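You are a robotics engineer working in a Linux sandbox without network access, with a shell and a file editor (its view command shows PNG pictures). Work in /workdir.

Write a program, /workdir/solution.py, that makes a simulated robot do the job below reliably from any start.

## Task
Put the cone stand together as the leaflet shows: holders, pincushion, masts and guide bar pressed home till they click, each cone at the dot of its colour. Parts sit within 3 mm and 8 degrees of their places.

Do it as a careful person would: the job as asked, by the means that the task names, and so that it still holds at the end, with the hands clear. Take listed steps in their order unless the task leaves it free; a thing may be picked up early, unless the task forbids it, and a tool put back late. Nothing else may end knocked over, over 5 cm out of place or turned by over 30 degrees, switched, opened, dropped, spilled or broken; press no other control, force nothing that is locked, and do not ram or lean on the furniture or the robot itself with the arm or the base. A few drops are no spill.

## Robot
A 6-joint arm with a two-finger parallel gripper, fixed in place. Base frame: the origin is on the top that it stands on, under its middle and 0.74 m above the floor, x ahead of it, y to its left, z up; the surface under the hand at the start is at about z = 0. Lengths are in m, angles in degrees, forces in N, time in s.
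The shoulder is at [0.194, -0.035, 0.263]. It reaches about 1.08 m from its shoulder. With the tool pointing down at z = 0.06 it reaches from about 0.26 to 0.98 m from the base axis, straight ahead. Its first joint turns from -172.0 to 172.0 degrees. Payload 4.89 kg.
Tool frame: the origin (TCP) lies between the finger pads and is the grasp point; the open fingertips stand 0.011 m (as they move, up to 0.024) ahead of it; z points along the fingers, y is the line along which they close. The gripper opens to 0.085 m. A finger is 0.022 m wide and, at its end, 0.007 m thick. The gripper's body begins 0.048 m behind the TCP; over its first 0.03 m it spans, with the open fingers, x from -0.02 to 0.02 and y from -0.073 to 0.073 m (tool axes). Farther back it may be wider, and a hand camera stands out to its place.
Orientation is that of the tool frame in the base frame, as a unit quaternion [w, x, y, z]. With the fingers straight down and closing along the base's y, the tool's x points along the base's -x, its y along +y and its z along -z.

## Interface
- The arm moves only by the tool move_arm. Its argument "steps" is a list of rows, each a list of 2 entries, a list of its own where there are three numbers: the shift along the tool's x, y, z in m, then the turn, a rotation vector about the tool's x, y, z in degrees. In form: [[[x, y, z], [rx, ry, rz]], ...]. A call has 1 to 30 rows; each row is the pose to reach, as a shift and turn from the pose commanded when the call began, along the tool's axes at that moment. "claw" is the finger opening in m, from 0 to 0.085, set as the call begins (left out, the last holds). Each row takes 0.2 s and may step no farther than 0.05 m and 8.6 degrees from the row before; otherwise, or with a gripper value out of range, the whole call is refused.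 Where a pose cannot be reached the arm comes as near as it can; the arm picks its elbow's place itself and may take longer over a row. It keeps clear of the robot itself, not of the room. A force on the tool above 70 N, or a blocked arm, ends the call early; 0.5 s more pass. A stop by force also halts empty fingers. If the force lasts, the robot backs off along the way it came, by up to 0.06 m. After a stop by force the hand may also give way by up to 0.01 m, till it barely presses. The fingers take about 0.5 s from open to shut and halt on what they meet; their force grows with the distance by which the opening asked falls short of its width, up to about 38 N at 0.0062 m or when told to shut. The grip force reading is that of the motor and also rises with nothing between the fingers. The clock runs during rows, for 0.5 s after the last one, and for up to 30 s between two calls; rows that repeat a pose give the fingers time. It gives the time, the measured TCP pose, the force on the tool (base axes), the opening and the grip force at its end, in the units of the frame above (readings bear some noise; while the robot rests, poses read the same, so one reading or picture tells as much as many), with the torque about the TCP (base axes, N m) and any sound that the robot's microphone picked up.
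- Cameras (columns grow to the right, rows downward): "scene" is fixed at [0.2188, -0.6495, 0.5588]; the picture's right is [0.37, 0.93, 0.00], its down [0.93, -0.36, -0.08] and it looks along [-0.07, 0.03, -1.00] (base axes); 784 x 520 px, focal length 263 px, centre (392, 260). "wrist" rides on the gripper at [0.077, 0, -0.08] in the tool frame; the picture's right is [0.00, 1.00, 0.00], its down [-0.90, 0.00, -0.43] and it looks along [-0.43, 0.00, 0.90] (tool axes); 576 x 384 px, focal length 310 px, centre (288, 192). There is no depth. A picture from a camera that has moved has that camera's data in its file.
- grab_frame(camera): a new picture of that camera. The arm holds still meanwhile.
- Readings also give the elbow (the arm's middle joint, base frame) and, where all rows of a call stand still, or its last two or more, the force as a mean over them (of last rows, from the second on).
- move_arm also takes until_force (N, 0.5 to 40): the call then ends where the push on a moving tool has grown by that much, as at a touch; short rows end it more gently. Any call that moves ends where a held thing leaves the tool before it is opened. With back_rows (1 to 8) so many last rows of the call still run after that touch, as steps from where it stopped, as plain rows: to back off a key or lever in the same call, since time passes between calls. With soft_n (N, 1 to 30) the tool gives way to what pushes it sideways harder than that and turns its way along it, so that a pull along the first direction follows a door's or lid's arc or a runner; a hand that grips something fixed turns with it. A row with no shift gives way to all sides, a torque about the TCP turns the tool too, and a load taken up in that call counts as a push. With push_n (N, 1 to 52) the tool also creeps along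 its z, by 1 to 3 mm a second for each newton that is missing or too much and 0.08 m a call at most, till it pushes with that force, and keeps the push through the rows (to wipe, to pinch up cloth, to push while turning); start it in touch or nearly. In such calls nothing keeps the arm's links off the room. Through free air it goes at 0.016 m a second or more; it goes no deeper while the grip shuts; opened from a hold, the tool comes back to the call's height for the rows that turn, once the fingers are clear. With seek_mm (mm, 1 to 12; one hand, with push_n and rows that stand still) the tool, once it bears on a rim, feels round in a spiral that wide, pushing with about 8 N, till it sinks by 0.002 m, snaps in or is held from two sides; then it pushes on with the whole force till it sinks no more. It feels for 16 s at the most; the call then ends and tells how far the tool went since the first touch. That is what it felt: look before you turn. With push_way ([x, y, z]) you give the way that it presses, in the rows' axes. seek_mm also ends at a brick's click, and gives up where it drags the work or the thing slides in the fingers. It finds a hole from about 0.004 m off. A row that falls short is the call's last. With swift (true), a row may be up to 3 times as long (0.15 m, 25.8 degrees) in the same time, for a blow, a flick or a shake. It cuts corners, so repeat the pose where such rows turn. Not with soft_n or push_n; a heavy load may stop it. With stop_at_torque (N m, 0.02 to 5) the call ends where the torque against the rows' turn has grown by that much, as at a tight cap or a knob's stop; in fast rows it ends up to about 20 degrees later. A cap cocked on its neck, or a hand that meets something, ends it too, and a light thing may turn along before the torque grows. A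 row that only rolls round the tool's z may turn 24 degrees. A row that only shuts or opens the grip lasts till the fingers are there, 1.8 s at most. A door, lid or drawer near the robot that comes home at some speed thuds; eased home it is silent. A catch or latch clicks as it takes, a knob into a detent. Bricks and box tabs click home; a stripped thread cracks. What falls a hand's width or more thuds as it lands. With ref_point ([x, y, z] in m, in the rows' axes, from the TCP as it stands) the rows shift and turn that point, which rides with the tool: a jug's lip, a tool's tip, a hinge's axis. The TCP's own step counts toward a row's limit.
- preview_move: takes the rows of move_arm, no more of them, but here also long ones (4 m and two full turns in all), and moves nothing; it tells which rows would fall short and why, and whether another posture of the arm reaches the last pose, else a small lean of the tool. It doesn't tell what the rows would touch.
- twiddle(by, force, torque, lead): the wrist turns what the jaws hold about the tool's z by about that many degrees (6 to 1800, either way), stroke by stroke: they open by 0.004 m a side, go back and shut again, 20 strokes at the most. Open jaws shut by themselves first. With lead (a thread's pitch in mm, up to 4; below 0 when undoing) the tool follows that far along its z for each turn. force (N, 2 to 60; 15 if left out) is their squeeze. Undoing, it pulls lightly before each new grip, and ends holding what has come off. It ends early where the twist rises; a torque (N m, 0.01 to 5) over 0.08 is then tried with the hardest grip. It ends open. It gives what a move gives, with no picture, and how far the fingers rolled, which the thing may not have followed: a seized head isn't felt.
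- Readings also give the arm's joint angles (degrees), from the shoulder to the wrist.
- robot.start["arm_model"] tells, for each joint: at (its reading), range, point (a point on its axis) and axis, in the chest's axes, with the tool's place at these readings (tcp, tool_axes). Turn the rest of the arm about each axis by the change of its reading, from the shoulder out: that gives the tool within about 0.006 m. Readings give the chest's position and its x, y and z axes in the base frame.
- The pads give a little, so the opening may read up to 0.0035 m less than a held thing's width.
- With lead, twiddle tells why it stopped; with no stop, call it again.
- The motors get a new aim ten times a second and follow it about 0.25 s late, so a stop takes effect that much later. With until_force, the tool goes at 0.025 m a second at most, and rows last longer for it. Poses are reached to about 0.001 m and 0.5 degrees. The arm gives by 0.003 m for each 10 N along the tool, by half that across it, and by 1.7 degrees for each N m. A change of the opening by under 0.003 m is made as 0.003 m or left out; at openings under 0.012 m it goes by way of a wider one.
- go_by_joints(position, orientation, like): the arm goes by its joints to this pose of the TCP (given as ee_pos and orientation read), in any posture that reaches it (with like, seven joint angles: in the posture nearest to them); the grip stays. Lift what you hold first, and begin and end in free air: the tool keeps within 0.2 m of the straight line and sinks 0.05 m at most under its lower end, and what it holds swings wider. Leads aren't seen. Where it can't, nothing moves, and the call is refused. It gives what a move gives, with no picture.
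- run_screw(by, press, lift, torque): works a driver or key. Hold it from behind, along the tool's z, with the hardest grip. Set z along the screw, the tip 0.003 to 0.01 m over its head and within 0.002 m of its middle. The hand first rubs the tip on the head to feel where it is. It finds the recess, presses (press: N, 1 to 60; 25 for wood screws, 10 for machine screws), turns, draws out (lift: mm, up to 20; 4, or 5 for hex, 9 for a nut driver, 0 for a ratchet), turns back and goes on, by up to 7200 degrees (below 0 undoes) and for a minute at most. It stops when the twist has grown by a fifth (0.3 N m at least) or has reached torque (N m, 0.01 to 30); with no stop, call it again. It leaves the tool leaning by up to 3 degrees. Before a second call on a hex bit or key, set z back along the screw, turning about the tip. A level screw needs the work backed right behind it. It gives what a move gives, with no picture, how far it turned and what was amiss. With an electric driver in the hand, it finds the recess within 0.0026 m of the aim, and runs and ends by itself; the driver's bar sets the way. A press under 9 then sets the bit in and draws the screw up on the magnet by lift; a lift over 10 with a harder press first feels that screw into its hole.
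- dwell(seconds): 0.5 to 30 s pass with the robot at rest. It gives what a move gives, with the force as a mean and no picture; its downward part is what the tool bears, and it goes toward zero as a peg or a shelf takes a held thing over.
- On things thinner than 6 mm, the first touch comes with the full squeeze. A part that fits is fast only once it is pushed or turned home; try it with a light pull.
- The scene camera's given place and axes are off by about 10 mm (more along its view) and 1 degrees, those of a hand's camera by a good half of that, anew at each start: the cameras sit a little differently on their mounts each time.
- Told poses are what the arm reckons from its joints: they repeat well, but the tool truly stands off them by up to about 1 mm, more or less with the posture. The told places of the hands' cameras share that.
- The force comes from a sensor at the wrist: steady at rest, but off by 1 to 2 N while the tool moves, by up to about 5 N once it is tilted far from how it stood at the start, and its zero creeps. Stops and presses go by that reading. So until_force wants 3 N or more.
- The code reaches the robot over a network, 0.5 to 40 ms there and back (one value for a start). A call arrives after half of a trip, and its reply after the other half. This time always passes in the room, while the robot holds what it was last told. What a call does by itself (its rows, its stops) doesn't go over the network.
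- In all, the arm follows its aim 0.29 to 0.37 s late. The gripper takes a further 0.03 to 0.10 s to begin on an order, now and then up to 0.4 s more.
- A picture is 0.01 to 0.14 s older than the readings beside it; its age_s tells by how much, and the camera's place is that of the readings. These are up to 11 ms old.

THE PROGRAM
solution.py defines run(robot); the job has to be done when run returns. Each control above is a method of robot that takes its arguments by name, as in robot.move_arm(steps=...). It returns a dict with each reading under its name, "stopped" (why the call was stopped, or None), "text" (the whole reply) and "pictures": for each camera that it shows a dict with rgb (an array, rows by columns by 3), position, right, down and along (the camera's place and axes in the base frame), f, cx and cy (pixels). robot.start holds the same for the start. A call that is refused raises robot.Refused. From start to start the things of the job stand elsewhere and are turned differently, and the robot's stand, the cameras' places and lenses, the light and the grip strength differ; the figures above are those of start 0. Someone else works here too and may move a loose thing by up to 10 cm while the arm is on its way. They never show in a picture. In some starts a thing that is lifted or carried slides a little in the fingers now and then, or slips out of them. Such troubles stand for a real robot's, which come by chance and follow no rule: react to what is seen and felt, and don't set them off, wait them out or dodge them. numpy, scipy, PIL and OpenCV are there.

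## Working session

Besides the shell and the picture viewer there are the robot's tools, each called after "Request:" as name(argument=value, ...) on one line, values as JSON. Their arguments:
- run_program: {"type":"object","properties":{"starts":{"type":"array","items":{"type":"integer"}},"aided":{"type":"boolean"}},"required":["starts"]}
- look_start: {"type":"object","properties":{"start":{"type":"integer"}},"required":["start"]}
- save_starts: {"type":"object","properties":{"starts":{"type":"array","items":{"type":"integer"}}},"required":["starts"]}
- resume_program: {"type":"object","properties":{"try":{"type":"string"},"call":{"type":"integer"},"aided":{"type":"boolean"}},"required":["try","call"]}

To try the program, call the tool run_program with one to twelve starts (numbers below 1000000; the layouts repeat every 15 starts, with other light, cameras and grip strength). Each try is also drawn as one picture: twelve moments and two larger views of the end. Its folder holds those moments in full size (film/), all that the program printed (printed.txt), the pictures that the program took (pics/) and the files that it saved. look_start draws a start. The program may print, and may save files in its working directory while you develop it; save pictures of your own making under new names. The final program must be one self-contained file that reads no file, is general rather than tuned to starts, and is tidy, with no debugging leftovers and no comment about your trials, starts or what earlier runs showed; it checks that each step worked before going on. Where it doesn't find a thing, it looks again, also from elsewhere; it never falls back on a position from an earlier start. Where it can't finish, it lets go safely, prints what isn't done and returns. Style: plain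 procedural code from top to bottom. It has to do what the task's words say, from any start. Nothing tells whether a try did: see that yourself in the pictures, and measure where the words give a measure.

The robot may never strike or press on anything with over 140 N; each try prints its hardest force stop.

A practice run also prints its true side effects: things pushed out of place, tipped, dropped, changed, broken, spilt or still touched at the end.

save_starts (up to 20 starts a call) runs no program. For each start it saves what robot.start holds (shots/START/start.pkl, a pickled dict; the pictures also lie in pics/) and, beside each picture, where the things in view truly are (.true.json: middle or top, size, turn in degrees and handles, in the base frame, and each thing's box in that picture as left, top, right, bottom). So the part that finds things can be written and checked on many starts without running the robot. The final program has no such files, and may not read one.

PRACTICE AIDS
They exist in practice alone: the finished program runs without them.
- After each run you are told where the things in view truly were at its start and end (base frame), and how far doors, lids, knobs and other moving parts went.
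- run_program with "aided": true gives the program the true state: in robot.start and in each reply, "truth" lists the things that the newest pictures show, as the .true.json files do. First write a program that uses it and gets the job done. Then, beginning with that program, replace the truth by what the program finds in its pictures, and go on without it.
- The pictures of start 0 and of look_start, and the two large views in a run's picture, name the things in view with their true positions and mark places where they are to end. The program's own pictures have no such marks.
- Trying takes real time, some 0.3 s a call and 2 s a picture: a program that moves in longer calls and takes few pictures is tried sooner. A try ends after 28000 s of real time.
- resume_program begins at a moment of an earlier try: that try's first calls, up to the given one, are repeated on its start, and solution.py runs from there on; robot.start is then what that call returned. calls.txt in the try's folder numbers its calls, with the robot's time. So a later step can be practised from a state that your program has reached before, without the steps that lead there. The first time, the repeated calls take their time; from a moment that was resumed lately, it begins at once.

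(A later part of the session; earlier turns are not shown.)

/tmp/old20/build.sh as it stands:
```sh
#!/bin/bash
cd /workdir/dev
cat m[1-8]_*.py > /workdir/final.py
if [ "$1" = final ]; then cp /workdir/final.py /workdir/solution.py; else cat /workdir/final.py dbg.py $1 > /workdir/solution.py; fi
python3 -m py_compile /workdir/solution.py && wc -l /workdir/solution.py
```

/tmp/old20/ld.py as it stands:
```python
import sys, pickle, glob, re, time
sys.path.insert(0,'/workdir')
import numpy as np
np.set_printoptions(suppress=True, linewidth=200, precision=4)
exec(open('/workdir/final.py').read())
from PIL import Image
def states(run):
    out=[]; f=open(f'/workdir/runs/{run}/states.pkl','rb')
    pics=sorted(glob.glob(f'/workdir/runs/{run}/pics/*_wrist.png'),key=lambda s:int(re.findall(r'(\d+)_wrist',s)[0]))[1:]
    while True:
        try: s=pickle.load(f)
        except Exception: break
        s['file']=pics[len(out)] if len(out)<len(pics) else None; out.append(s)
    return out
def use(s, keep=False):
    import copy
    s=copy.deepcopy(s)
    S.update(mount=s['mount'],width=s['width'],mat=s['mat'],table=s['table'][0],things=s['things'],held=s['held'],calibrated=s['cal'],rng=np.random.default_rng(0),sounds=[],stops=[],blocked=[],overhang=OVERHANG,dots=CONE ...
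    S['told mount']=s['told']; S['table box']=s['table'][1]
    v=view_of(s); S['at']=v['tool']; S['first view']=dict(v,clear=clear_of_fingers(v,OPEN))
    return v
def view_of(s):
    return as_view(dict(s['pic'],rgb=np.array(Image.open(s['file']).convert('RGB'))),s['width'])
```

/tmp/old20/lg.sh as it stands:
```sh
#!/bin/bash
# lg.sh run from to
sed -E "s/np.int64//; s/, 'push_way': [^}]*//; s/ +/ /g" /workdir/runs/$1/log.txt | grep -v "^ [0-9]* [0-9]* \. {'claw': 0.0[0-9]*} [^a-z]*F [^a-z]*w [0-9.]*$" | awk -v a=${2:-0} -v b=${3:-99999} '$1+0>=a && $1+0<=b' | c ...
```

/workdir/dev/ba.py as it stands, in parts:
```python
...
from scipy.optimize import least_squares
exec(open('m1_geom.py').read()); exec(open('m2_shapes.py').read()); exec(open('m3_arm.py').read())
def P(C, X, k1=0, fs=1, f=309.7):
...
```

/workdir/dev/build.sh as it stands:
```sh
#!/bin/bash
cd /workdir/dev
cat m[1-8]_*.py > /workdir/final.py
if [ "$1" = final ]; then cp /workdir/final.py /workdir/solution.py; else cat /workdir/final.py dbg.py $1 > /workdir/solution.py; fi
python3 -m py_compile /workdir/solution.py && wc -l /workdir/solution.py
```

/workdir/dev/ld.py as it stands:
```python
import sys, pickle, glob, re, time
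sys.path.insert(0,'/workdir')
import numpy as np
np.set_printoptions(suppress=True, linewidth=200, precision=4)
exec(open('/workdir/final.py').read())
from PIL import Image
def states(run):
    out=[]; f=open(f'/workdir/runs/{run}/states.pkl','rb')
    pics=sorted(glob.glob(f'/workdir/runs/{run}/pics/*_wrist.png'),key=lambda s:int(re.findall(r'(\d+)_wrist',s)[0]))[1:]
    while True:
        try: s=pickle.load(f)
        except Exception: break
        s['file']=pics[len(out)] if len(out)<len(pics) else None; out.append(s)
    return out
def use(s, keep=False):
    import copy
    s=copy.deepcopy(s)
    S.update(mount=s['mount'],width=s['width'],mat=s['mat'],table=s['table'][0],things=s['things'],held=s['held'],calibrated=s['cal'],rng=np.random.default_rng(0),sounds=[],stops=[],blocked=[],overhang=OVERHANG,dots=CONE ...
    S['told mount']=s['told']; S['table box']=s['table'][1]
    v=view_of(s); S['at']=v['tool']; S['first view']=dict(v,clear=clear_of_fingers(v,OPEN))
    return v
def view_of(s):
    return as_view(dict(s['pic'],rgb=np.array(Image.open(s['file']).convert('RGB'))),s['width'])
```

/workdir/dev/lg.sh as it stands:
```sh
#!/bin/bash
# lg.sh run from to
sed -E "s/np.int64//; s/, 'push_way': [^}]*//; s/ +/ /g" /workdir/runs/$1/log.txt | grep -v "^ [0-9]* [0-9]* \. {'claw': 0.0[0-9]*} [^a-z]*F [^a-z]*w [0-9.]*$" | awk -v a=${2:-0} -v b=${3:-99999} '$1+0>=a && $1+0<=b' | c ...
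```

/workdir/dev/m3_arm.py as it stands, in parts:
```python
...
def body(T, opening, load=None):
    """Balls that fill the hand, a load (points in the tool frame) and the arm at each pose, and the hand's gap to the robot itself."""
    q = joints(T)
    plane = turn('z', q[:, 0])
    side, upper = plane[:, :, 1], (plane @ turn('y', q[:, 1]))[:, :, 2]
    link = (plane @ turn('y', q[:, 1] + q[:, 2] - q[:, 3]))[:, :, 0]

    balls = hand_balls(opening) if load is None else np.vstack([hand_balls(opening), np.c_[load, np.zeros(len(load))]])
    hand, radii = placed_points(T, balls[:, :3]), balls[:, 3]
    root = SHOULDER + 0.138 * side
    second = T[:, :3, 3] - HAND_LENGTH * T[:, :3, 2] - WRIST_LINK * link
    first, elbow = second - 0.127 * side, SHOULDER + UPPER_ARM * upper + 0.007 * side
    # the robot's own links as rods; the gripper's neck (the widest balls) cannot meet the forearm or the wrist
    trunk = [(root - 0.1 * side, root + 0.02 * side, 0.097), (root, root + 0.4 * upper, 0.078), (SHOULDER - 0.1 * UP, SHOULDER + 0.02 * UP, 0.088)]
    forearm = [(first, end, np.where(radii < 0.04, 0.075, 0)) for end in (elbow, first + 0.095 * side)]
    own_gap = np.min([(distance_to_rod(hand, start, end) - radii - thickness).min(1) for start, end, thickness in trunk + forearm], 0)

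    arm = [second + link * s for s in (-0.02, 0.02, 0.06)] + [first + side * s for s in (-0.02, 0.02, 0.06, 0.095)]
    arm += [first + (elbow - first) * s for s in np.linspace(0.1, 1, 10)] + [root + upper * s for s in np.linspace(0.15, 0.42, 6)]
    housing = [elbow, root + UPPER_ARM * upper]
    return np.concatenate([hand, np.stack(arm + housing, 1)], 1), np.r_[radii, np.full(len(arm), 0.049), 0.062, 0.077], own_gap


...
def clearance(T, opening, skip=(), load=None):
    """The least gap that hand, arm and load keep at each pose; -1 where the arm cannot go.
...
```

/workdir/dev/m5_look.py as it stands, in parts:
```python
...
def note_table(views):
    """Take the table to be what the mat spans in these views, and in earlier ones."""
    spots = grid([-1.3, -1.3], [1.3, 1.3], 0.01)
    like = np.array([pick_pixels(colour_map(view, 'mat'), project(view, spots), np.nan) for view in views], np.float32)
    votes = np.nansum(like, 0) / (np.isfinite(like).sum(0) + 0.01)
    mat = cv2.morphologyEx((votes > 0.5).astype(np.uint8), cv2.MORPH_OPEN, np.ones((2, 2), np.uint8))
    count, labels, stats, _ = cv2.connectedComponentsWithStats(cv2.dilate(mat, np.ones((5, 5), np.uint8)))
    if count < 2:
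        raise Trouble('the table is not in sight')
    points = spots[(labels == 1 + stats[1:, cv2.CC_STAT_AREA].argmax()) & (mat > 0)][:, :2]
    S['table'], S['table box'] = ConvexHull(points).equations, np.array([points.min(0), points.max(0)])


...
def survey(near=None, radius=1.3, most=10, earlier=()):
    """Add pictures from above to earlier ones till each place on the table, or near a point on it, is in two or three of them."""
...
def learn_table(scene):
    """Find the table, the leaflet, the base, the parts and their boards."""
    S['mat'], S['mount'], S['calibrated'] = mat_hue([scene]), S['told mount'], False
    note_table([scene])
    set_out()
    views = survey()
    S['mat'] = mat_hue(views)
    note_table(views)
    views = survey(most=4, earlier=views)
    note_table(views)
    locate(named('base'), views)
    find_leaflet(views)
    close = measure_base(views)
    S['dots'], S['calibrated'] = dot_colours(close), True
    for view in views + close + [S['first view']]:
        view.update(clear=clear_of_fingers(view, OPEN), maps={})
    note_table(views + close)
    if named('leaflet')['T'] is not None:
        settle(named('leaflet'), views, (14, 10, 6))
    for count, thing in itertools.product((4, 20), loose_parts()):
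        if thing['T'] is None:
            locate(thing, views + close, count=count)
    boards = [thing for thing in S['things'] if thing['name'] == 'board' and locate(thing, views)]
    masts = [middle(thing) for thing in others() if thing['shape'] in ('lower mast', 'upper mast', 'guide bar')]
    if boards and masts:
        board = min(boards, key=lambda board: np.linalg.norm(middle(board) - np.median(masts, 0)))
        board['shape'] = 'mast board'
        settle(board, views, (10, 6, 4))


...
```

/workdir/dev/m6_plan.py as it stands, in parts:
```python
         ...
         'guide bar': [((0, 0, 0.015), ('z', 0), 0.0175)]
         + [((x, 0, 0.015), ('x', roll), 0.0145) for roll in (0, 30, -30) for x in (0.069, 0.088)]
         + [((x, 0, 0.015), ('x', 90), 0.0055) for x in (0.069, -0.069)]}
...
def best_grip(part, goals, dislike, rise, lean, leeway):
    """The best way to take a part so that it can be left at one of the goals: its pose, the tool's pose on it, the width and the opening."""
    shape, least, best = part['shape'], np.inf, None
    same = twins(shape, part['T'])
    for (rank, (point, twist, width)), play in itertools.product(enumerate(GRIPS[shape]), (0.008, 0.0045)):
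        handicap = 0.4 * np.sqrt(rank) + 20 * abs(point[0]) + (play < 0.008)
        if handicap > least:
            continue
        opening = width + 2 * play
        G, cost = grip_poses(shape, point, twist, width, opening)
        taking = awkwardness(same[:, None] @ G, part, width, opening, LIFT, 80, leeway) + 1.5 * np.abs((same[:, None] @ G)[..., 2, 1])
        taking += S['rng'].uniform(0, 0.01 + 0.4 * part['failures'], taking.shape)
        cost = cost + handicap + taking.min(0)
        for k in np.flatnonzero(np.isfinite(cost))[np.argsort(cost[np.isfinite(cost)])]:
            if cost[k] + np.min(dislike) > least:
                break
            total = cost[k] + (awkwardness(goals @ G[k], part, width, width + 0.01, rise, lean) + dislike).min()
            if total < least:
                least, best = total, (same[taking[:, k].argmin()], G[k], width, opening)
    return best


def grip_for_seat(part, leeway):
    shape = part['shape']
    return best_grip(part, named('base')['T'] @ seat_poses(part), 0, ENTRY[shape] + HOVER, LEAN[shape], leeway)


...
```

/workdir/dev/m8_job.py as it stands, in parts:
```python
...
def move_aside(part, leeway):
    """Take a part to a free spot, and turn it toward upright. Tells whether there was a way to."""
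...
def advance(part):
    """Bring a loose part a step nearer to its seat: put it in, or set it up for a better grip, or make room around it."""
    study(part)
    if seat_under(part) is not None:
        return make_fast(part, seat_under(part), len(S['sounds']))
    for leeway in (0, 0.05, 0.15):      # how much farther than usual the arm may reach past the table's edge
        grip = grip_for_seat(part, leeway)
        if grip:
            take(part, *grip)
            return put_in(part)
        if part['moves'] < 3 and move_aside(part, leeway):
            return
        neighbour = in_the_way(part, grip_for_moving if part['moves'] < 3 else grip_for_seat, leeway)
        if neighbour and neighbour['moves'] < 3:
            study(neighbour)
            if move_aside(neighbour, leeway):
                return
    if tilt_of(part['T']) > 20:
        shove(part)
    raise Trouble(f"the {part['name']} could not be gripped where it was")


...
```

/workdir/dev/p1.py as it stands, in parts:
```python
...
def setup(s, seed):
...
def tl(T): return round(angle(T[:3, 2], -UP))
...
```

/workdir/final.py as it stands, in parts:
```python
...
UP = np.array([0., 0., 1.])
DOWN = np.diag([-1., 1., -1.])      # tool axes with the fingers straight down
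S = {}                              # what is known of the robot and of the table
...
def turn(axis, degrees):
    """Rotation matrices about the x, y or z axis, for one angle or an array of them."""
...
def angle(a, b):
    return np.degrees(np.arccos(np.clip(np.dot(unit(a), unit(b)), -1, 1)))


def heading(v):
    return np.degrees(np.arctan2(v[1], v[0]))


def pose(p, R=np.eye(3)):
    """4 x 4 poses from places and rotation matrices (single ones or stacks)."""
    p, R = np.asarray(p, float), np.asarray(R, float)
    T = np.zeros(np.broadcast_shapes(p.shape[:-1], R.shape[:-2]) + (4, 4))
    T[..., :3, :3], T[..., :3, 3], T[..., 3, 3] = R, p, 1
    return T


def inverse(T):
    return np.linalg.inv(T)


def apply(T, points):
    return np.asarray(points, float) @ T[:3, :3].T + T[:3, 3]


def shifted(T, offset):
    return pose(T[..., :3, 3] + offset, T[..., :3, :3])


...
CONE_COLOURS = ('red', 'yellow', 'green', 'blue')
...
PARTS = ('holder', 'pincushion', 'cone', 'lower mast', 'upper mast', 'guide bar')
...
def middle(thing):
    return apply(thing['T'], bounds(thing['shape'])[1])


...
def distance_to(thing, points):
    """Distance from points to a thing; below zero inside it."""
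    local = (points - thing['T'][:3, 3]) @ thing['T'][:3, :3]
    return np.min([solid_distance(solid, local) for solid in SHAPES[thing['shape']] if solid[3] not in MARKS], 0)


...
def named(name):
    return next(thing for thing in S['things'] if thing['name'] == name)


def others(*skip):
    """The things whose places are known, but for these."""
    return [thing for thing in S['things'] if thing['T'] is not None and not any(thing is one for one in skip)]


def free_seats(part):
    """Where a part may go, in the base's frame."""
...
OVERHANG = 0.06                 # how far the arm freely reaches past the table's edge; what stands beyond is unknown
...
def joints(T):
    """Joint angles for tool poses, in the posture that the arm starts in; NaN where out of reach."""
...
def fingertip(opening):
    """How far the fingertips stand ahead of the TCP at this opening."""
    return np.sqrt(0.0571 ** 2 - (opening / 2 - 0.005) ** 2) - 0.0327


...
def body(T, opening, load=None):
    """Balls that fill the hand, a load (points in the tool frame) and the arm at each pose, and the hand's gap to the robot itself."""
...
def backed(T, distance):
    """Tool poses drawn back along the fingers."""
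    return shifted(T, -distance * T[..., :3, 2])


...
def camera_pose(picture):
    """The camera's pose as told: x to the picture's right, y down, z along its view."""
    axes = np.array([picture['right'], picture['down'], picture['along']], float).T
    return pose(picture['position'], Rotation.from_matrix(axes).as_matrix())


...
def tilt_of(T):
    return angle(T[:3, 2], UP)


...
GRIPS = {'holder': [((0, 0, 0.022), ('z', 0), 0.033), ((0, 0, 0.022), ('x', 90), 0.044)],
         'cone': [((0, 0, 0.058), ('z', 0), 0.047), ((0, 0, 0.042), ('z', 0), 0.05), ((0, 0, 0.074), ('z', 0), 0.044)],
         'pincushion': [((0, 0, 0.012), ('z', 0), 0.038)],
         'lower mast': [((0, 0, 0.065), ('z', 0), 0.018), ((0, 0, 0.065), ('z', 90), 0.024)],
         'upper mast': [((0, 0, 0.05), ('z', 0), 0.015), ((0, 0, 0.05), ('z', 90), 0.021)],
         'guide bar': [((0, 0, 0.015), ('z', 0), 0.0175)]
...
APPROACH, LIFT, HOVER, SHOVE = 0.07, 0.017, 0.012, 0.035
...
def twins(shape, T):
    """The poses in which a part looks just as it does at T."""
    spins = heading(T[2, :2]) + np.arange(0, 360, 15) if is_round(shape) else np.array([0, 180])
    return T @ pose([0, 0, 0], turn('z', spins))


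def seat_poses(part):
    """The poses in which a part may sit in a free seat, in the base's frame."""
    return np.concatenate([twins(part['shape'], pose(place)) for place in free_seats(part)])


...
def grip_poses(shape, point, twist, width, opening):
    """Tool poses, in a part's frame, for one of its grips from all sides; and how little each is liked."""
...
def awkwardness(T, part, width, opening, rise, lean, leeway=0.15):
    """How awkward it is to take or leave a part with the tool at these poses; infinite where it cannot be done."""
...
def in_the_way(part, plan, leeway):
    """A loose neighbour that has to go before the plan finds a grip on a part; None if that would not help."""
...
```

```bash
cd /workdir/dev && ./lg.sh 020_start29 0 9999 150 | grep -E "study ->|take |put_down ->|TROUBLE|check_base|in_the_way" | sed -E 's/ open .*//; s/ +/ /g' | head -90
```

```text
 41 122 study -> holder at [ 0.36 -0.831 0.03 ] tilt 0 err [-0.3 0.3 -0.8] tilt 0.0/0
 41 122 take holder tool tilt 0 at [ 0. 0. 12.]
 67 173 study -> holder at [ 0.273 -0.737 0.023] tilt 100 err [-0.2 0.7 -0.6] tilt 100.4/99
 67 173 take holder tool tilt 20 at [-5. 0. 21.]
 80 215 put_down -> at [ 0.52 -0.3 0.025] tilt 14
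 87 231 study -> holder at [ 0.512 -0.302 0.021] tilt 0 err [ 0.2 -0.1 -1. ] tilt 0.0/0
 87 231 take holder tool tilt 40 at [-6. 0. 14.]
 99 260 put_down -> at [ 0.52 -0.299 0.022] tilt 0
 104 271 study -> holder at [ 0.52 -0.3 0.021] tilt 0 err [-0.1 0.4 -1.2] tilt 0.0/0
 104 271 take holder tool tilt 40 at [-6. 0. 14.]
 107 281 TROUBLE in take the holder is not where it was
 113 294 study -> holder at [ 0.368 -0.671 0.023] tilt 99 err [-0.1 -0.4 -0.3] tilt 98.5/99
 113 294 take holder tool tilt 19 at [-5. 0. 21.]
 126 333 put_down -> at [ 0.56 -0.4 0.024] tilt 14
 132 347 study -> holder at [ 0.556 -0.409 0.02 ] tilt 0 err [ 0.4 0.9 -1.7] tilt 0.0/0
 132 347 take holder tool tilt 30 at [-5. 0. 13.]
 144 372 put_down -> at [ 0.56 -0.42 0.022] tilt 0
 150 388 study -> holder at [ 0.559 -0.42 0.021] tilt 0 err [ 0.4 0.3 -0.6] tilt 0.0/0
 150 388 take holder tool tilt 30 at [-5. 0. 13.]
 162 415 put_down -> at [ 0.52 -0.66 0.022] tilt 0
 167 422 study -> holder at [ 0.52 -0.66 0.021] tilt 0 err [-0.3 -0.1 -0.8] tilt 0.0/0
 167 422 take holder tool tilt 10 at [-2. 0. 12.]
 195 472 study -> holder at [ 0.31 -0.819 0.024] tilt 100 err [-0.6 0.7 -0.2] tilt 99.6/99
 195 472 take holder tool tilt 20 at [-5. 0. 21.]
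 209 504 put_down -> at [ 0.56 -0.44 0.024] tilt 14
 215 517 study -> holder at [ 0.556 -0.447 0.021] tilt 0 err [ 0.2 -0.1 -0.7] tilt 0.0/0
 215 517 take holder tool tilt 20 at [-3. 0. 13.]
 244 576 study -> holder at [ 0.575 -0.302 0.021] tilt 0 err [ 0.1 1. -1. ] tilt 0.0/0
 244 576 take holder tool tilt 50 at [-8. 0. 16.]
 256 604 put_down -> at [ 0.52 -0.3 0.022] tilt 0
 263 622 study -> holder at [ 0.52 -0.3 0.021] tilt 0 err [ 0.4 0.1 -0.7] tilt 0.0/0
 263 622 in_the_way -> None grip_for_seat 0
 263 622 take holder tool tilt 20 at [-2. 0. 17.]
 287 672 study -> pincushion at [ 0.469 -0.145 0.021] tilt 156 err [-0.5 0.4 -0.2] tilt 156.3/156
 287 672 in_the_way -> None grip_for_moving 0
 287 672 take pincushion tool tilt 56 at [-5. 0. 13.]
 300 704 put_down -> at [ 0.52 -0.3 0.02] tilt 120
 306 717 study -> pincushion at [ 0.525 -0.292 0.019] tilt 95 err [ 0. 0.2 -0.2] tilt 94.7/95
 306 717 take pincushion tool tilt 47 at [-2. 0. 10.]
 336 800 study -> red cone at [ 0.16 -0.717 0.058] tilt 0 err [-0.1 0.4 -0.3] tilt 0.0/0
 336 800 take red cone tool tilt 10 at [-2. 0. 48.]
 355 836 study -> yellow cone at [ 0.235 -0.813 0.057] tilt 0 err [-0.1 0.1 -0.5] tilt 0.0/0
 355 836 take yellow cone tool tilt 10 at [-2. 0. 48.]
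 375 881 study -> green cone at [ 0.062 -0.813 0.022] tilt 95 err [-0.1 0.6 -0.4] tilt 95.4/96
 375 881 take green cone tool tilt 21 at [-5. 0. 44.]
 388 914 put_down -> at [ 0.52 -0.3 0.021] tilt 96
 393 921 study -> green cone at [ 0.513 -0.299 0.021] tilt 95 err [ 0.1 1. -0.6] tilt 95.4/96
 393 921 take green cone tool tilt 65 at [-3. 0. 53.]
 407 955 put_down -> at [ 0.52 -0.3 0.049] tilt 0
 412 964 study -> green cone at [ 0.52 -0.3 0.049] tilt 0 err [-0.2 0.6 -0.1] tilt 0.0/0
 412 964 take green cone tool tilt 40 at [-6. 0. 50.]
 424 992 put_down -> at [ 0.521 -0.3 0.049] tilt 0
 429 1001 study -> green cone at [ 0.521 -0.3 0.049] tilt 0 err [0. 0.5 0. ] tilt 0.0/0
 429 1001 in_the_way -> None grip_for_seat 0
 429 1001 take green cone tool tilt 10 at [-2. 0. 48.]
 449 1055 study -> blue cone at [ 0.164 -0.596 0.021] tilt 95 err [ 0.1 0.5 -0.5] tilt 95.0/96
 449 1055 take blue cone tool tilt 29 at [-5. 0. 40.]
 462 1089 put_down -> at [ 0.519 -0.3 0.049] tilt 0
 467 1098 study -> blue cone at [ 0.519 -0.299 0.049] tilt 0 err [ 0.5 0.8 -0.4] tilt 0.0/0
 467 1098 take blue cone tool tilt 40 at [-6. 0. 50.]
 480 1131 put_down -> at [ 0.52 -0.3 0.049] tilt 0
 485 1141 study -> blue cone at [ 0.52 -0.299 0.049] tilt 0 err [-0.5 1. -0.3] tilt 0.0/0
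 485 1141 take blue cone tool tilt 40 at [-6. 0. 50.]
 498 1173 put_down -> at [ 0.52 -0.3 0.049] tilt 0
 503 1182 study -> blue cone at [ 0.52 -0.3 0.049] tilt 0 err [-0. 0.2 -0.1] tilt 0.0/0
 503 1182 in_the_way -> None grip_for_seat 0
 503 1182 take blue cone tool tilt 20 at [-3. 0. 49.]
 522 1230 study -> lower mast at [ 0.258 -0.226 0.055] tilt 0 err [ 0.6 0.2 -0. ] tilt 0.0/0 yaw 0.1
 522 1230 take lower mast tool tilt 10 at [-2. 0. 55.]
 586 1388 study -> upper mast at [ 0.251 -0.106 0.047] tilt 0 err [ 0.5 0.2 -0.6] tilt 0.0/0 yaw -0.5
 586 1388 take upper mast tool tilt 30 at [-0. -5. 41.]
 613 1444 study -> guide bar at [ 0.18 -0.169 0.023] tilt 0 err [ 0.5 0.8 -0.6] tilt 0.0/0 yaw 0.0
 613 1444 take guide bar tool tilt 10 at [68. 0. 10.]
 638 1504 check_base 
```

```bash
cd /workdir/dev && ./lg.sh 020_start29 523 586 150 | head -60; cat > /tmp/a.py <<'E'
exec(open('ld.py').read())
for r in sorted(glob.glob('/workdir/runs/02[056]_*')):
    s=states(r.split('/')[-1])[-1]; print(r[-11:],s['table'][1].ravel())
E
python3 /tmp/a.py
```

```text
 526 1240 . {'until_force': 6.0} [ 0.2607 -0.2265 0.0978] F [-0.4 -0.4 -0.3] w 0.0339
 528 1242 put_in lower mast
 530 1251 check_grip shift [-1.4 0.2 0.1] turn [-0.3 -0.3 0.1] support 0.68 at [ 0.305 -0.519 0.114] tilt 0 err [-0.2 0.2 0.2] tilt 0.2/0 yaw -0.1
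 530 1251 base_stayed -> True at [ 0.311 -0.471 0.042] tilt 0 err [ 0.1 1. -0.3] tilt 0.0/0 yaw 0.2 xy [ 311.0603 -470.9559]
 531 1253 line_up -> home [ 0.3106 -0.5191 0.1166] tilt 10
 532 1254 . {'until_force': 4.0} [ 0.3102 -0.5191 0.1255] F [-0.7 -0.9 -1.2] w 0.0179 stopped in row 6: touch
 533 1256 . {'push_n': 10.0} [ 0.3103 -0.5198 0.1178] F [-0.6 1.5 9.4] w 0.0179
 534 1257 . {'push_n': 10.0} [ 0.3103 -0.5198 0.1178] F [-0.7 0.9 9.5] w 0.0179
 535 1258 . {'push_n': 17.0} [ 0.31 -0.5196 0.1169] F [-1.7 1. 15.6] w 0.0179 heard: snap
 537 1262 put_in -> done
 537 1262 advance ==== upper mast (failures 0)
 545 1284 survey (array([ 0.7337, -0.2707, 0.0615]), 0.16, 4)
 552 1302 base_stayed -> True at [ 0.311 -0.471 0.042] tilt 0 err [ 0.1 1. -0.3] tilt 0.0/0 yaw 0.2 xy [ 311.0603 -470.9559]
 552 1302 survey (array([ 0.7337, -0.2707, 0.0615]), 0.3, 4)
 561 1329 base_stayed -> True at [ 0.311 -0.471 0.042] tilt 0 err [ 0.1 0.8 -0.3] tilt 0.0/0 yaw 0.1 xy [ 311.0597 -471.1682]
 561 1329 survey (None, 1.3, 10)
 582 1373 base_stayed -> True at [ 0.311 -0.471 0.042] tilt 0 err [ 0.1 0.8 -0.3] tilt 0.0/0 yaw 0.1 xy [ 311.0597 -471.1682]
 586 1388 study -> upper mast at [ 0.251 -0.106 0.047] tilt 0 err [ 0.5 0.2 -0.6] tilt 0.0/0 yaw -0.5
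 586 1388 take upper mast tool tilt 30 at [-0. -5. 41.] open 0.037 gap 43.6 excess 0 q [-76. 1. 152. 123. 84. 10.]
020_start15 [-0.09 -1.07  0.67  0.09]
020_start16 [-0.12 -0.1   1.04  0.66]
020_start17 [-0.09 -1.07  0.67  0.09]
020_start18 [-0.08 -1.07  0.67  0.09]
020_start19 [-0.03 -1.07  0.67  0.09]
020_start21 [-0.09 -1.07  0.67  0.09]
020_start22 [-0.09 -1.07  0.67  0.09]
020_start25 [-0.05 -1.07  0.67  0.09]
020_start26 [-0.1  -0.11  1.04  0.66]
020_start27 [-0.09 -1.07  0.67  0.09]
020_start28 [-0.08 -1.07  0.67  0.09]
020_start29 [-0.04 -1.06  0.67 -0.03]
025_start27 [-0.07 -1.06  0.68  0.1 ]
025_start28 [-0.03 -1.07  0.68  0.09]
025_start31 [-0.13 -0.11  1.05  0.66]
025_start35 [-0.07 -1.06  0.67  0.09]
025_start42 [-0.09 -1.07  0.67  0.09]
025_start43 [-0.07 -1.06  0.66  0.09]
026_start28 [-0.04 -1.07  0.68  0.09]
026_start33 [-0.08 -1.07  0.67  0.09]
026_start36 [-0.09 -1.07  0.68  0.08]Traceback (most recent call last):
  File "/tmp/a.py", line 3, in <module>
    s=states(r.split('/')[-1])[-1]; print(r[-11:],s['table'][1].ravel())
      ~~~~~~~~~~~~~~~~~~~~~~~~^^^^
IndexError: list index out of range
```

```bash
cd /workdir/dev && python3 - <<'E'
p='m5_look.py'; s=open(p).read()
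s=s.replace(' in these views, and in earlier ones."""',' in these views."""')
s=s.replace('''    views = survey(most=4, earlier=views)
    note_table(views)
''','''    for _ in range(2):      # the table may go on where the first picture did not show it
        views = survey(most=3, earlier=views)
        note_table(views)
''')
open(p,'w').write(s)
p='m8_job.py'; s=open(p).read()
s=s.replace('''        if part['moves'] < 3 and move_aside(part, leeway):
            return
        neighbour = in_the_way(part, grip_for_moving if part['moves'] < 3 else grip_for_seat, leeway)
''','''        worth_moving = part['moves'] < (1 if tilt_of(part['T']) < 5 and leeway == 0 else 3)
        if worth_moving and move_aside(part, leeway):
            return
        neighbour = in_the_way(part, grip_for_moving if worth_moving else grip_for_seat, leeway)
''')
open(p,'w').write(s)
E
./build.sh; cat ../runs/020_start15/printed.txt | cut -c1-120; ./lg.sh 020_start15 0 9999 170 | grep -A30 "==== guide bar (failures 0" | head -36
```

```text
1789 /workdir/solution.py
Trying again: the arm was stopped: stopped in row 3: the force on the tool passed its limit at 95 N (the readings are fr
Trying again: the holder could not be gripped where it was.
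Trying again: the fingers missed the guide bar.
Trying again: the fingers missed the guide bar.
Trying again: the fingers missed the guide bar.
The cone stand is put together.
calls 535 robot time 1208.3 cpu 151
 460 1027 advance ==== guide bar (failures 0)
 465 1037 study -> guide bar at [ 0.194 -0.122 0.023] tilt 0 err [-0.4 0. -1.1] tilt 0.0/0 yaw -0.6
 465 1037 take guide bar tool tilt 30 at [69. 1. 13.] open 0.024 gap 6.3 excess 0 q [-46. 9. 155. 137. 104. 65.]
 469 1052 . {'until_force': 6.0} [ 0.2249 -0.059 0.0527] F [-1.2 0.2 -0.4] w 0.0236
 472 1056 TROUBLE in take the fingers missed the guide bar
 472 1056 recover 
 472 1056 advance ==== guide bar (failures 1)
 477 1067 study -> guide bar at [ 0.193 -0.122 0.024] tilt 0 err [ 0.4 -0.8 -0.5] tilt 0.0/0 yaw -0.4
 477 1067 take guide bar tool tilt 30 at [69. -1. 13.] open 0.030 gap 4.9 excess 0 q [-64. 15. 151. 147. 114. 39.]
 481 1082 . {'until_force': 6.0} [ 0.1924 -0.1916 0.053 ] F [-1.2 0.6 0.1] w 0.0304
 484 1086 TROUBLE in take the fingers missed the guide bar
 484 1086 recover 
 484 1086 advance ==== guide bar (failures 2)
 489 1095 study -> guide bar at [ 0.192 -0.121 0.023] tilt 0 err [-0.4 -0.3 -0.9] tilt 0.0/0 yaw -0.6
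 489 1095 take guide bar tool tilt 30 at [69. 1. 13.] open 0.030 gap 4.1 excess 0 q [ -49. 9. 154. 135. 101. -110.]
 495 1117 . {'until_force': 6.0} [ 0.2312 -0.063 0.053 ] F [-0.6 -0.1 -0.4] w 0.0308
 498 1121 TROUBLE in take the fingers missed the guide bar
 498 1121 recover 
 498 1121 advance ==== guide bar (failures 3)
 504 1137 study -> guide bar at [ 0.192 -0.122 0.023] tilt 0 err [-0.8 -0.6 -1.1] tilt 0.0/0 yaw -0.2
 504 1137 take guide bar tool tilt 40 at [84. 0. 11.] open 0.024 gap 4.7 excess 0 q [-95. 20. 138. 118. 89. 1.]
 509 1153 . {'until_force': 6.0} [ 0.1813 -0.2212 0.0488] F [ 0.2 -0.6 -0.8] w 0.0236
 511 1155 put_in guide bar
 513 1161 check_grip shift [ 0.4 -0.4 1. ] turn [-0.3 -0.2 -0.4] support 0.74 at [ 0.267 -0.462 0.237] tilt 1 err [0.1 0.6 0.4] tilt 0.7/0 yaw -0.1
 513 1161 base_stayed -> True at [ 0.222 -0.481 0.042] tilt 0 err [-0.4 -0.8 -0.1] tilt 0.0/0 yaw -0.5 xy [ 221.6468 -480.8003]
 514 1163 line_up -> home [ 0.3024 -0.5586 0.2225] tilt 40
 515 1166 . {'until_force': 4.0} [ 0.302 -0.5585 0.225 ] F [-0.4 1.1 -1.4] w 0.014 stopped in row 14: touch
 516 1166 check_grip shift [ 0.2 0. -0.2] turn [0.1 0.1 0.1] support 0.74 at [ 0.267 -0.464 0.2 ] tilt 0 err [-0.3 0.1 0. ] tilt 0.5/1 yaw 0.3
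 519 1169 in_place -> guide bar True support 0.58 at [ 0.267 -0.464 0.197] tilt 0 err [-0.4 0. -1.6] tilt 0.0/0 yaw 0.5
 519 1169 press guide bar
 522 1177 . {'until_force': 4.0} [ 0.2663 -0.4638 0.2407] F [-0.7 -0.4 0. ] w 0.0 stopped in row 14: touch
```

```bash
cd /workdir/dev && grep -E "^ *(470|482|496|510) " ../runs/020_start15/log.txt | cut -c1-150; grep -h -A2 "take guide bar" ../runs/0{16,17,20}*/log.txt | grep -E "take|'claw': 0.0}" | sed -E 's/ +/ /g; s/excess.*//; s/.*\] w/ w/' | head -50; grep -h -A4 "take guide bar" ../runs/0{16,17,20}*/log.txt | grep -E "'claw': 0(.0)?}" | sed -E 's/.*\] w/ w/' | tr '\n' ' '
```

```text
 470  1053      . {'claw': 0.0} [ 0.2251 -0.0591  0.053 ] F [-0.9 -0.3  0.9] w 0.0
 482  1083      . {'claw': 0.0} [ 0.1924 -0.1916  0.053 ] F [-0.9  0.2  0. ] w 0.0
 496  1118      . {'claw': 0.0} [ 0.2312 -0.0631  0.053 ] F [-0.8  0.1 -0.4] w 0.0
 510  1154      . {'claw': 0.0} [ 0.1813 -0.2213  0.0486] F [ 0.  -0.6 -0.8] w 0.014
 392 848 take guide bar tool tilt 30 at [69. 1. 13.] open 0.024 gap 4.9 
 421 909 take guide bar tool tilt 0 at [ 0. 0. 10.] open 0.034 gap 20.4 
 412 868 take guide bar tool tilt 30 at [66. 0. 10.] open 0.030 gap 7.1 
 435 930 take guide bar tool tilt 10 at [68. 5. 15.] open 0.021 gap 8.9 
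 444 951 take guide bar tool tilt 20 at [86. 0. 10.] open 0.030 gap 13.2 
 360 772 take guide bar tool tilt 0 at [88. 0. 5.] open 0.030 gap 11.3 
 350 778 take guide bar tool tilt 0 at [ 0. 0. 10.] open 0.034 gap 21.4 
 442 987 take guide bar tool tilt 10 at [68. 0. 10.] open 0.030 gap 17.0 
 442 974 take guide bar tool tilt 10 at [68. 0. 10.] open 0.030 gap 14.7 
 328 723 take guide bar tool tilt 10 at [68. 0. 10.] open 0.030 gap 13.1 
 457 1007 take guide bar tool tilt 10 at [68. 0. 10.] open 0.030 gap 16.8 
 367 797 take guide bar tool tilt 10 at [68. 0. 10.] open 0.030 gap 17.0 
 389 872 take guide bar tool tilt 0 at [88. 0. 10.] open 0.030 gap 19.9 
 305 682 take guide bar tool tilt 30 at [69. 1. 13.] open 0.030 gap 4.3 
 317 707 take guide bar tool tilt 40 at [84. 0. 11.] open 0.030 gap 7.5 
 465 1037 take guide bar tool tilt 30 at [69. 1. 13.] open 0.024 gap 6.3 
 477 1067 take guide bar tool tilt 30 at [69. -1. 13.] open 0.030 gap 4.9 
 489 1095 take guide bar tool tilt 30 at [69. 1. 13.] open 0.030 gap 4.1 
 504 1137 take guide bar tool tilt 40 at [84. 0. 11.] open 0.024 gap 4.7 
 423 936 take guide bar tool tilt 0 at [ 0. 0. 10.] open 0.034 gap 21.8 
 313 690 take guide bar tool tilt 30 at [66. 0. 10.] open 0.030 gap 11.0 
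 361 794 take guide bar tool tilt 10 at [68. 0. 10.] open 0.030 gap 13.1 
 383 861 take guide bar tool tilt 10 at [68. 0. 10.] open 0.030 gap 17.5 
 396 865 take guide bar tool tilt 20 at [67. 0. 10.] open 0.030 gap 13.0 
 394 857 take guide bar tool tilt 10 at [68. 0. 10.] open 0.030 gap 17.1 
 370 812 take guide bar tool tilt 0 at [ 0. 0. 10.] open 0.034 gap 20.1 
 540 1213 take guide bar tool tilt 10 at [87. 0. 10.] open 0.030 gap 16.4 
 613 1444 take guide bar tool tilt 10 at [68. 0. 10.] open 0.030 gap 15.5 
 w 0.0153  w 0.0179  w 0.0139  w 0.0059  w 0.0141  w 0.0139  w 0.0179  w 0.0141  w 0.0141  w 0.0139  w 0.014  w 0.014  w 0.0141  w 0.0  w 0.014  w 0.0  w 0.0  w 0.0  w 0.014  w 0.0179  w 0.0139  w 0.014  w 0.0139  w 0.014  w 0.014  w 0.0179  w 0.0141  w 0.014 
```

```bash
cd /workdir/dev && python3 - <<'E'
p='m6_plan.py'; s=open(p).read()
s=s.replace("handicap = 0.4 * np.sqrt(rank) + 20 * abs(point[0]) + (play < 0.008)","on_edges = twist[1] % 90 != 0\n        handicap = 0.4 * np.sqrt(rank) + 20 * abs(point[0]) + (play < 0.008) + 4 * on_edges")
open(p,'w').write(s)
E
./build.sh; (python3 -u p4.py 0 2 > /tmp/p4a.txt & python3 -u p4.py 9 > /tmp/p4b.txt; FALL=1 python3 -u p4.py 0 1 2 3 11 >> /tmp/p4b.txt; wait); cat /tmp/p4a.txt /tmp/p4b.txt | grep -E "start|left|way|^   guide bar" | cut -c1-110
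```

```text
1790 /workdir/solution.py
start 0
   guide bar   t  0 pick 30 roll 29 gap  5.9 ex 0 at [69.  1. 13.] op 8 -> 30 gap 48.2 ex 0 tilt 0
   left [] calls 186 rows 1708 worst 47 (1, [0.05, -0.55, 0.3], [-105.0, 9.0, 102.0, 112.0, 90.0, -105.0]) 31 
start 2
   guide bar   t  0 pick 30 roll 29 gap  5.9 ex 0 at [69. -1. 13.] op 8 -> 30 gap 48.2 ex 0 tilt 0
   left [] calls 165 rows 1467 worst 37 (1, [0.05, -0.59, 0.25], [-104.0, 17.0, 100.0, 117.0, 90.0, -104.0]) 1
start 9
   guide bar   t  0 pick 30 roll 29 gap  5.9 ex 0 at [69.  1. 13.] op 8 -> 30 gap 48.2 ex 0 tilt 0
   left [] calls 155 rows 1423 worst 16 (151, [0.21, -0.13, 0.18], [-56.0, -18.0, 146.0, 107.0, 109.0, 49.0]) 
start 0
   way False 0.8s [[0.489, -0.326, 0.047], [0.287, -0.455, 0.161]] [[-35.0, 40.0, 113.0, 149.0, 130.0, -83.0],
   left ['upper mast', 'guide bar'] calls 5 rows 48 worst 47 (1, [0.05, -0.55, 0.3], [-105.0, 9.0, 102.0, 112.
start 1
   guide bar   t 90 pick 10 roll  0 gap 12.7 ex 0 at [-69.  -0.  15.] op 8 -> 90 gap 44.7 ex 0 tilt 0
   left [] calls 37 rows 335 worst 20 (37, [0.61, 0.18, 0.21], [-11.0, 57.0, 61.0, 28.0, 53.0, -90.0]) 5 s
start 2
   way False 0.7s [[0.507, -0.079, 0.047], [0.357, -0.427, 0.161]] [[-13.0, 43.0, 141.0, 214.0, 118.0, 40.0], 
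   left ['upper mast', 'guide bar'] calls 33 rows 223 worst 37 (1, [0.05, -0.59, 0.25], [-104.0, 17.0, 100.0, 
start 3
   guide bar   t 90 pick  0 roll  0 gap  5.8 ex 0 at [69.  5. 15.] op 8 -> 90 gap 47.5 ex 0 tilt 0
   left [] calls 39 rows 374 worst 147 (1, [-0.08, -0.77, 0.33], [-110.0, 41.0, 50.0, 91.0, 90.0, -110.0]) 4 s
start 11
   guide bar   t 90 pick  0 roll  0 gap  6.5 ex 0 at [69. -5. 15.] op 8 -> 90 gap 47.5 ex 0 tilt 0
   left [] calls 48 rows 460 worst 68 (1, [0.51, -0.1, 0.35], [-29.0, -5.0, 109.0, 104.0, 90.0, -29.0]) 5 s
```

```bash
cd /workdir/dev && grep way /tmp/p4b.txt; cat > p7.py <<'E'
import sys; A=sys.argv[1:]; sys.argv=sys.argv[:1]
exec(open('p1.py').read().split("if __name")[0])
for s in map(int,A):
    setup(s,s); part=named('guide bar')
    for t in S['things']:
        if t['shape'] in PARTS and t is not part: t['seat']=pose(free_seats(t)[0]); t['T']=named('base')['T']@t['seat']
    print('start',s,middle(part),heading(part['T'][:3,0]))
    same=twins('guide bar',part['T']); goals=named('base')['T'] @ seat_poses(part)
    for (point,twist,width),play in itertools.product(GRIPS['guide bar'],(0.008,0.0045)):
        opening=width+2*play; G,cost=grip_poses('guide bar',point,twist,width,opening)
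        if not len(G): continue
        tk=awkwardness(same[:,None]@G,part,width,opening,LIFT,80,0)
        c=cost+tk.min(0); k=c.argmin()
        if np.isfinite(c[k]):
            P=same[tk[:,k].argmin()]@G[k]
            print(point,twist,play,'risk',cost[k],'take %.1f'%tk[:,k].min(),'seat %.1f'%awkwardness(goals@G[k],part,width,width+0.01,0.025,91).min(),'tilt',tl(P),joints(P).round())
E
python3 p7.py 0 2 9
```

```text
   way False 0.8s [[0.489, -0.326, 0.047], [0.287, -0.455, 0.161]] [[-35.0, 40.0, 113.0, 149.0, 130.0, -83.0], [-58.0, 27.0, 113.0, 128.0, 139.0, 107.0]] [0.034 0.027] [0. 0.]
   way False 0.7s [[0.507, -0.079, 0.047], [0.357, -0.427, 0.161]] [[-13.0, 43.0, 141.0, 214.0, 118.0, 40.0], [-50.0, 28.0, 123.0, 162.0, 139.0, -105.0]] [0.034 0.027] [0. 0.]
start 0 [ 0.194 -0.122  0.024] 73.0
(0.069, 0, 0.015) ('x', 30) 0.008 risk 3.0 take 2.3 seat 0.7 tilt 30 [ -46.    8.  155.  136.  104. -115.]
(0.069, 0, 0.015) ('x', 30) 0.0045 risk 3.0 take 1.6 seat 0.7 tilt 30 [ -46.    8.  155.  136.  104. -115.]
(0.088, 0, 0.015) ('x', 30) 0.008 risk 3.0 take 2.3 seat 0.7 tilt 30 [ -42.    8.  155.  135.  102. -112.]
(0.088, 0, 0.015) ('x', 30) 0.0045 risk 3.0 take 1.6 seat 0.7 tilt 30 [ -42.    8.  155.  135.  102. -112.]
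start 2 [ 0.16  -0.191  0.024] 85.0
(0.069, 0, 0.015) ('x', -30) 0.008 risk 3.0 take 2.3 seat 0.7 tilt 30 [ -73.   19.  148.  154.  118. -155.]
(0.069, 0, 0.015) ('x', -30) 0.0045 risk 3.0 take 1.6 seat 0.7 tilt 30 [ -73.   19.  148.  154.  118. -155.]
(0.088, 0, 0.015) ('x', -30) 0.008 risk 3.0 take 2.3 seat 0.7 tilt 30 [ -74.   20.  146.  154.  118. -156.]
(0.088, 0, 0.015) ('x', -30) 0.0045 risk 3.0 take 1.6 seat 0.7 tilt 30 [ -74.   20.  146.  154.  118. -156.]
start 9 [ 0.194 -0.131  0.024] 75.0
(0.069, 0, 0.015) ('x', 30) 0.008 risk 3.0 take 2.3 seat inf tilt 30 [ -46.    9.  155.  137.  105. -118.]
(0.069, 0, 0.015) ('x', 30) 0.0045 risk 3.0 take 1.6 seat inf tilt 30 [ -46.    9.  155.  137.  105. -118.]
(0.088, 0, 0.015) ('x', 30) 0.008 risk 3.0 take 2.3 seat inf tilt 30 [ -43.    8.  155.  136.  103. -114.]
(0.088, 0, 0.015) ('x', 30) 0.0045 risk 3.0 take 1.6 seat inf tilt 30 [ -43.    8.  155.  136.  103. -114.]
(0.069, 0, 0.015) ('x', -30) 0.0045 risk 3.0 take 2.3 seat 0.7 tilt 30 [-67.  15. 150. 145. 113.  42.]
```

```bash
cd /workdir/dev && cat >> ld.py <<'E'
def bare(s):
    import copy
    s=copy.deepcopy(s)
    S.update(mount=s['mount'],width=s['width'],mat=s['mat'],table=s['table'][0],things=s['things'],held=s['held'],calibrated=s['cal'],rng=np.random.default_rng(0),sounds=[],stops=[],blocked=[],overhang=OVERHANG,dots=CONE_COLOURS)
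    S['told mount']=s['told']; S['table box']=s['table'][1]; S['at']=camera_pose(s['pic'])@inverse(s['told'])
E
cat > p8.py <<'E'
exec(open('ld.py').read())
for run in sys.argv[1:]:
    s=[s for s in states(run) if s['where'][1]=='take'][-1]; bare(s); part=named('guide bar')
    print(run,middle(part),round(heading(part['T'][:3,0])))
    for x in (-0.088,0.088):
      for flip in (0,180):
        out=[]
        for pitch in (0,20,30,40,50,60):
            T=part['T']@backed(pose((x,0,0.015),turn('y',np.sign(x)*pitch)@DOWN@turn('z',flip)),fingertip(0.0145)-0.0055)
            Ts=np.array([T,backed(T,0.035),backed(T,0.07),shifted(T,LIFT*UP)]); m,r,own=body(Ts,0.0235)
            g={t['name']:(distance_to(t,m)-r).min() for t in others(part)}; n=min(g,key=g.get)
            out.append('%d: q3 %.0f q6 %.0f own %.0f st %.0f %s %.0f'%(pitch,joints(Ts)[:,2].max(),joints(T)[5],own.min()*1000,g['robot stand']*1000,n[:3],g[n]*1000))
        print(' y%.2f'%T[1,3],flip,' | '.join(out))
E
python3 p8.py 020_start15 017_start9 020_start17
```

```text
020_start15 [ 0.1922 -0.1216  0.0229] -96
 y-0.02 0 0: q3 174 q6 16 own -81 st -75 rob -75 | 20: q3 nan q6 58 own nan st nan rob nan | 30: q3 nan q6 79 own nan st nan rob nan | 40: q3 173 q6 97 own -15 st -58 rob -58 | 50: q3 167 q6 114 own 1 st -24 rob -24 | 60: q3 162 q6 130 own -11 st -11 rob -11
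 y-0.02 180 0: q3 174 q6 -164 own -88 st -75 rob -75 | 20: q3 nan q6 -122 own nan st nan rob nan | 30: q3 nan q6 -101 own nan st nan rob nan | 40: q3 173 q6 -83 own -15 st -58 rob -58 | 50: q3 167 q6 -66 own -22 st -24 rob -24 | 60: q3 162 q6 -50 own -37 st -11 rob -11
 y-0.23 0 0: q3 166 q6 3 own 0 st -21 rob -21 | 20: q3 152 q6 2 own 50 st -6 rob -6 | 30: q3 145 q6 2 own 51 st -2 rob -2 | 40: q3 138 q6 1 own 51 st 0 rob 0 | 50: q3 132 q6 1 own 51 st 2 red -20 | 60: q3 126 q6 1 own 51 st 4 red -40
 y-0.23 180 0: q3 166 q6 -177 own 39 st -21 rob -21 | 20: q3 152 q6 -178 own 47 st -6 rob -6 | 30: q3 145 q6 -178 own 47 st -2 red -9 | 40: q3 138 q6 -179 own 47 st 0 red -29 | 50: q3 132 q6 -179 own 47 st 2 red -35 | 60: q3 126 q6 -179 own 47 st 4 red -32
017_start9 [ 0.1942 -0.13    0.023 ] -94
 y-0.03 0 0: q3 174 q6 10 own -81 st -75 rob -75 | 20: q3 nan q6 48 own nan st nan rob nan | 30: q3 nan q6 71 own nan st nan rob nan | 40: q3 176 q6 90 own -72 st -74 rob -74 | 50: q3 170 q6 108 own 1 st -42 rob -42 | 60: q3 164 q6 125 own -12 st -17 rob -17
 y-0.03 180 0: q3 174 q6 -170 own -88 st -75 rob -75 | 20: q3 nan q6 -132 own nan st nan rob nan | 30: q3 nan q6 -109 own nan st nan rob nan | 40: q3 176 q6 -90 own -72 st -74 rob -74 | 50: q3 170 q6 -72 own -24 st -42 rob -42 | 60: q3 164 q6 -55 own -38 st -17 rob -17
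 y-0.23 0 0: q3 164 q6 2 own 12 st -11 rob -11 | 20: q3 150 q6 1 own 46 st 5 rob 5 | 30: q3 143 q6 1 own 46 st 9 rob 9 | 40: q3 136 q6 1 own 46 st 11 blu 9 | 50: q3 130 q6 1 own 46 st 13 blu -6 | 60: q3 124 q6 1 own 46 st 15 upp -34
 y-0.23 180 0: q3 164 q6 -178 own 47 st -11 rob -11 | 20: q3 150 q6 -179 own 47 st 5 rob 5 | 30: q3 143 q6 -179 own 47 st 9 blu -0 | 40: q3 136 q6 -179 own 47 st 11 blu -8 | 50: q3 130 q6 -179 own 47 st 13 blu -10 | 60: q3 124 q6 -179 own 47 st 15 upp -34
020_start17 [ 0.1599 -0.1904  0.0235] -95
 y-0.09 0 0: q3 175 q6 -13 own -80 st -81 rob -81 | 20: q3 nan q6 nan own nan st nan rob nan | 30: q3 nan q6 nan own nan st nan rob nan | 40: q3 nan q6 38 own nan st nan rob nan | 50: q3 176 q6 66 own -110 st -101 rob -101 | 60: q3 171 q6 89 own -86 st -100 rob -100
 y-0.09 180 0: q3 175 q6 167 own -85 st -81 rob -81 | 20: q3 nan q6 nan own nan st nan rob nan | 30: q3 nan q6 nan own nan st nan rob nan | 40: q3 nan q6 -142 own nan st nan rob nan | 50: q3 176 q6 -114 own -110 st -101 rob -101 | 60: q3 171 q6 -91 own -86 st -100 rob -100
 y-0.29 0 0: q3 157 q6 -4 own 52 st 11 rob 11 | 20: q3 143 q6 -3 own 52 st 37 lea 35 | 30: q3 136 q6 -2 own 52 st 37 lea 27 | 40: q3 128 q6 -2 own 52 st 29 lea 17 | 50: q3 122 q6 -1 own 52 st 31 lea 3 | 60: q3 115 q6 -1 own 52 st 44 lea -13
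 y-0.29 180 0: q3 157 q6 176 own 46 st 21 rob 21 | 20: q3 143 q6 177 own 45 st 40 lea 35 | 30: q3 136 q6 178 own 45 st 37 lea 27 | 40: q3 128 q6 178 own 45 st 29 lea 17 | 50: q3 122 q6 179 own 45 st 31 lea 3 | 60: q3 115 q6 179 own 45 st 44 lea -13
```

```bash
cd /workdir/dev && python3 - <<'E'
p='m6_plan.py'; s=open(p).read()
s=s.replace("for roll in (0, 30, -30) for x","for roll in (0, 21, -21) for x").replace("+ 4 * on_edges","+ on_edges")
open(p,'w').write(s)
p='m3_arm.py'; s=open(p).read()
s=s.replace("np.where(radii < 0.04, 0.075, 0)","np.where(radii < 0.04, 0.07, 0)")
open(p,'w').write(s)
E
./build.sh; cat > p8.py <<'E'
exec(open('ld.py').read())
for run in sys.argv[1:]:
    s=[s for s in states(run) if s['where'][1]=='take'][-1]; bare(s); part=named('guide bar'); part['failures']=0
    print(run,middle(part),round(heading(part['T'][:3,0])))
    same=twins('guide bar',part['T']); goals=named('base')['T'] @ seat_poses(part)
    for (point,twist,width),play in itertools.product(GRIPS['guide bar'],(0.008,0.0045)):
        opening=width+2*play; G,cost=grip_poses('guide bar',point,twist,width,opening)
        if not len(G): continue
        tk=awkwardness(same[:,None]@G,part,width,opening,LIFT,80,0)
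        c=cost+tk.min(0); k=c.argmin()
        if np.isfinite(c[k]):
            P=same[tk[:,k].argmin()]@G[k]
            print(' ',point[0],twist[1],play,'risk',cost[k],'take %.1f'%tk[:,k].min(),'seat %.1f'%awkwardness(goals@G[k],part,width,width+0.01,0.025,91).min(),'tilt',round(angle(P[:3,2],-UP)),joints(P).round())
    T,G,w,o=grip_for_seat(part,0); print('  ->',apply(G,UP*fingertip(w)),o,joints(T@G).round(),clearance(T@G,o,[part]))
E
python3 p8.py 020_start15 017_start9 020_start17 016_start0
```

```text
1790 /workdir/solution.py
020_start15 [ 0.1922 -0.1216  0.0229] -96
  0.088 0 0.008 risk 3.0 take 3.0 seat 1.1 tilt 40 [-95.  20. 138. 118.  89.   1.]
  0.088 0 0.0045 risk 0.6 take 3.0 seat 1.1 tilt 40 [-95.  20. 138. 118.  89.   1.]
  0.069 -21 0.0045 risk 3.0 take 2.9 seat 0.4 tilt 21 [-69.  11. 156. 158. 109.  29.]
  0.088 -21 0.0045 risk 3.0 take 2.6 seat 0.7 tilt 29 [-78.  15. 144. 132. 102.  25.]
  -> [0.0845 0.     0.0108] 0.0235 [-95.  20. 138. 118.  89.   1.] [0.0047]
017_start9 [ 0.1942 -0.13    0.023 ] -94
  0.088 0 0.008 risk 0.6 take 2.5 seat 1.1 tilt 40 [-92.  21. 136. 117.  89.   1.]
  0.088 0 0.0045 risk 0.6 take 2.5 seat 1.1 tilt 40 [-92.  21. 136. 117.  89.   1.]
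  0.069 -21 0.008 risk 0.6 take 2.4 seat 0.4 tilt 21 [-69.  13. 156. 159. 109.  26.]
  0.069 -21 0.0045 risk 0.6 take 2.0 seat 0.4 tilt 21 [-69.  13. 156. 159. 109.  26.]
  0.088 -21 0.008 risk 0.6 take 2.4 seat 0.4 tilt 21 [-70.  14. 154. 159. 109.  25.]
  0.088 -21 0.0045 risk 0.6 take 2.0 seat 0.4 tilt 21 [-70.  14. 154. 159. 109.  25.]
  -> [0.0845 0.     0.0108] 0.0305 [-92.  21. 136. 117.  89.   1.] [0.0075]
020_start17 [ 0.1599 -0.1904  0.0235] -95
  0.069 0 0.008 risk 0.6 take 1.3 seat 0.8 tilt 30 [-98.  18. 138. 126.  91.  -2.]
  0.069 0 0.0045 risk 0.6 take 1.3 seat 0.8 tilt 30 [-98.  18. 138. 126.  91.  -2.]
  0.088 0 0.008 risk 0.6 take 1.3 seat 0.8 tilt 30 [-98.  19. 136. 125.  91.  -2.]
  0.088 0 0.0045 risk 0.6 take 1.3 seat 0.8 tilt 30 [-98.  19. 136. 125.  91.  -2.]
  0.069 -21 0.008 risk 0.6 take 2.1 seat 0.5 tilt 21 [-79.  16. 152. 162. 110.  17.]
  0.069 -21 0.0045 risk 0.6 take 1.7 seat 0.5 tilt 21 [-79.  16. 152. 162. 110.  17.]
  0.088 -21 0.008 risk 0.6 take 2.1 seat 0.5 tilt 21 [-80.  17. 150. 161. 110.  16.]
  0.088 -21 0.0045 risk 0.6 take 1.7 seat 0.5 tilt 21 [-80.  17. 150. 161. 110.  16.]
  -> [0.0663 0.     0.0102] 0.0305 [-98.  18. 138. 126.  91.  -2.] [0.011]
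016_start0 [ 0.1936 -0.1213  0.0222] 73Traceback (most recent call last):
  File "/workdir/dev/p8.py", line 14, in <module>
    T,G,w,o=grip_for_seat(part,0); print('  ->',apply(G,UP*fingertip(w)),o,joints(T@G).round(),clearance(T@G,o,[part]))
    ^^^^^^^
TypeError: cannot unpack non-iterable NoneType object
```

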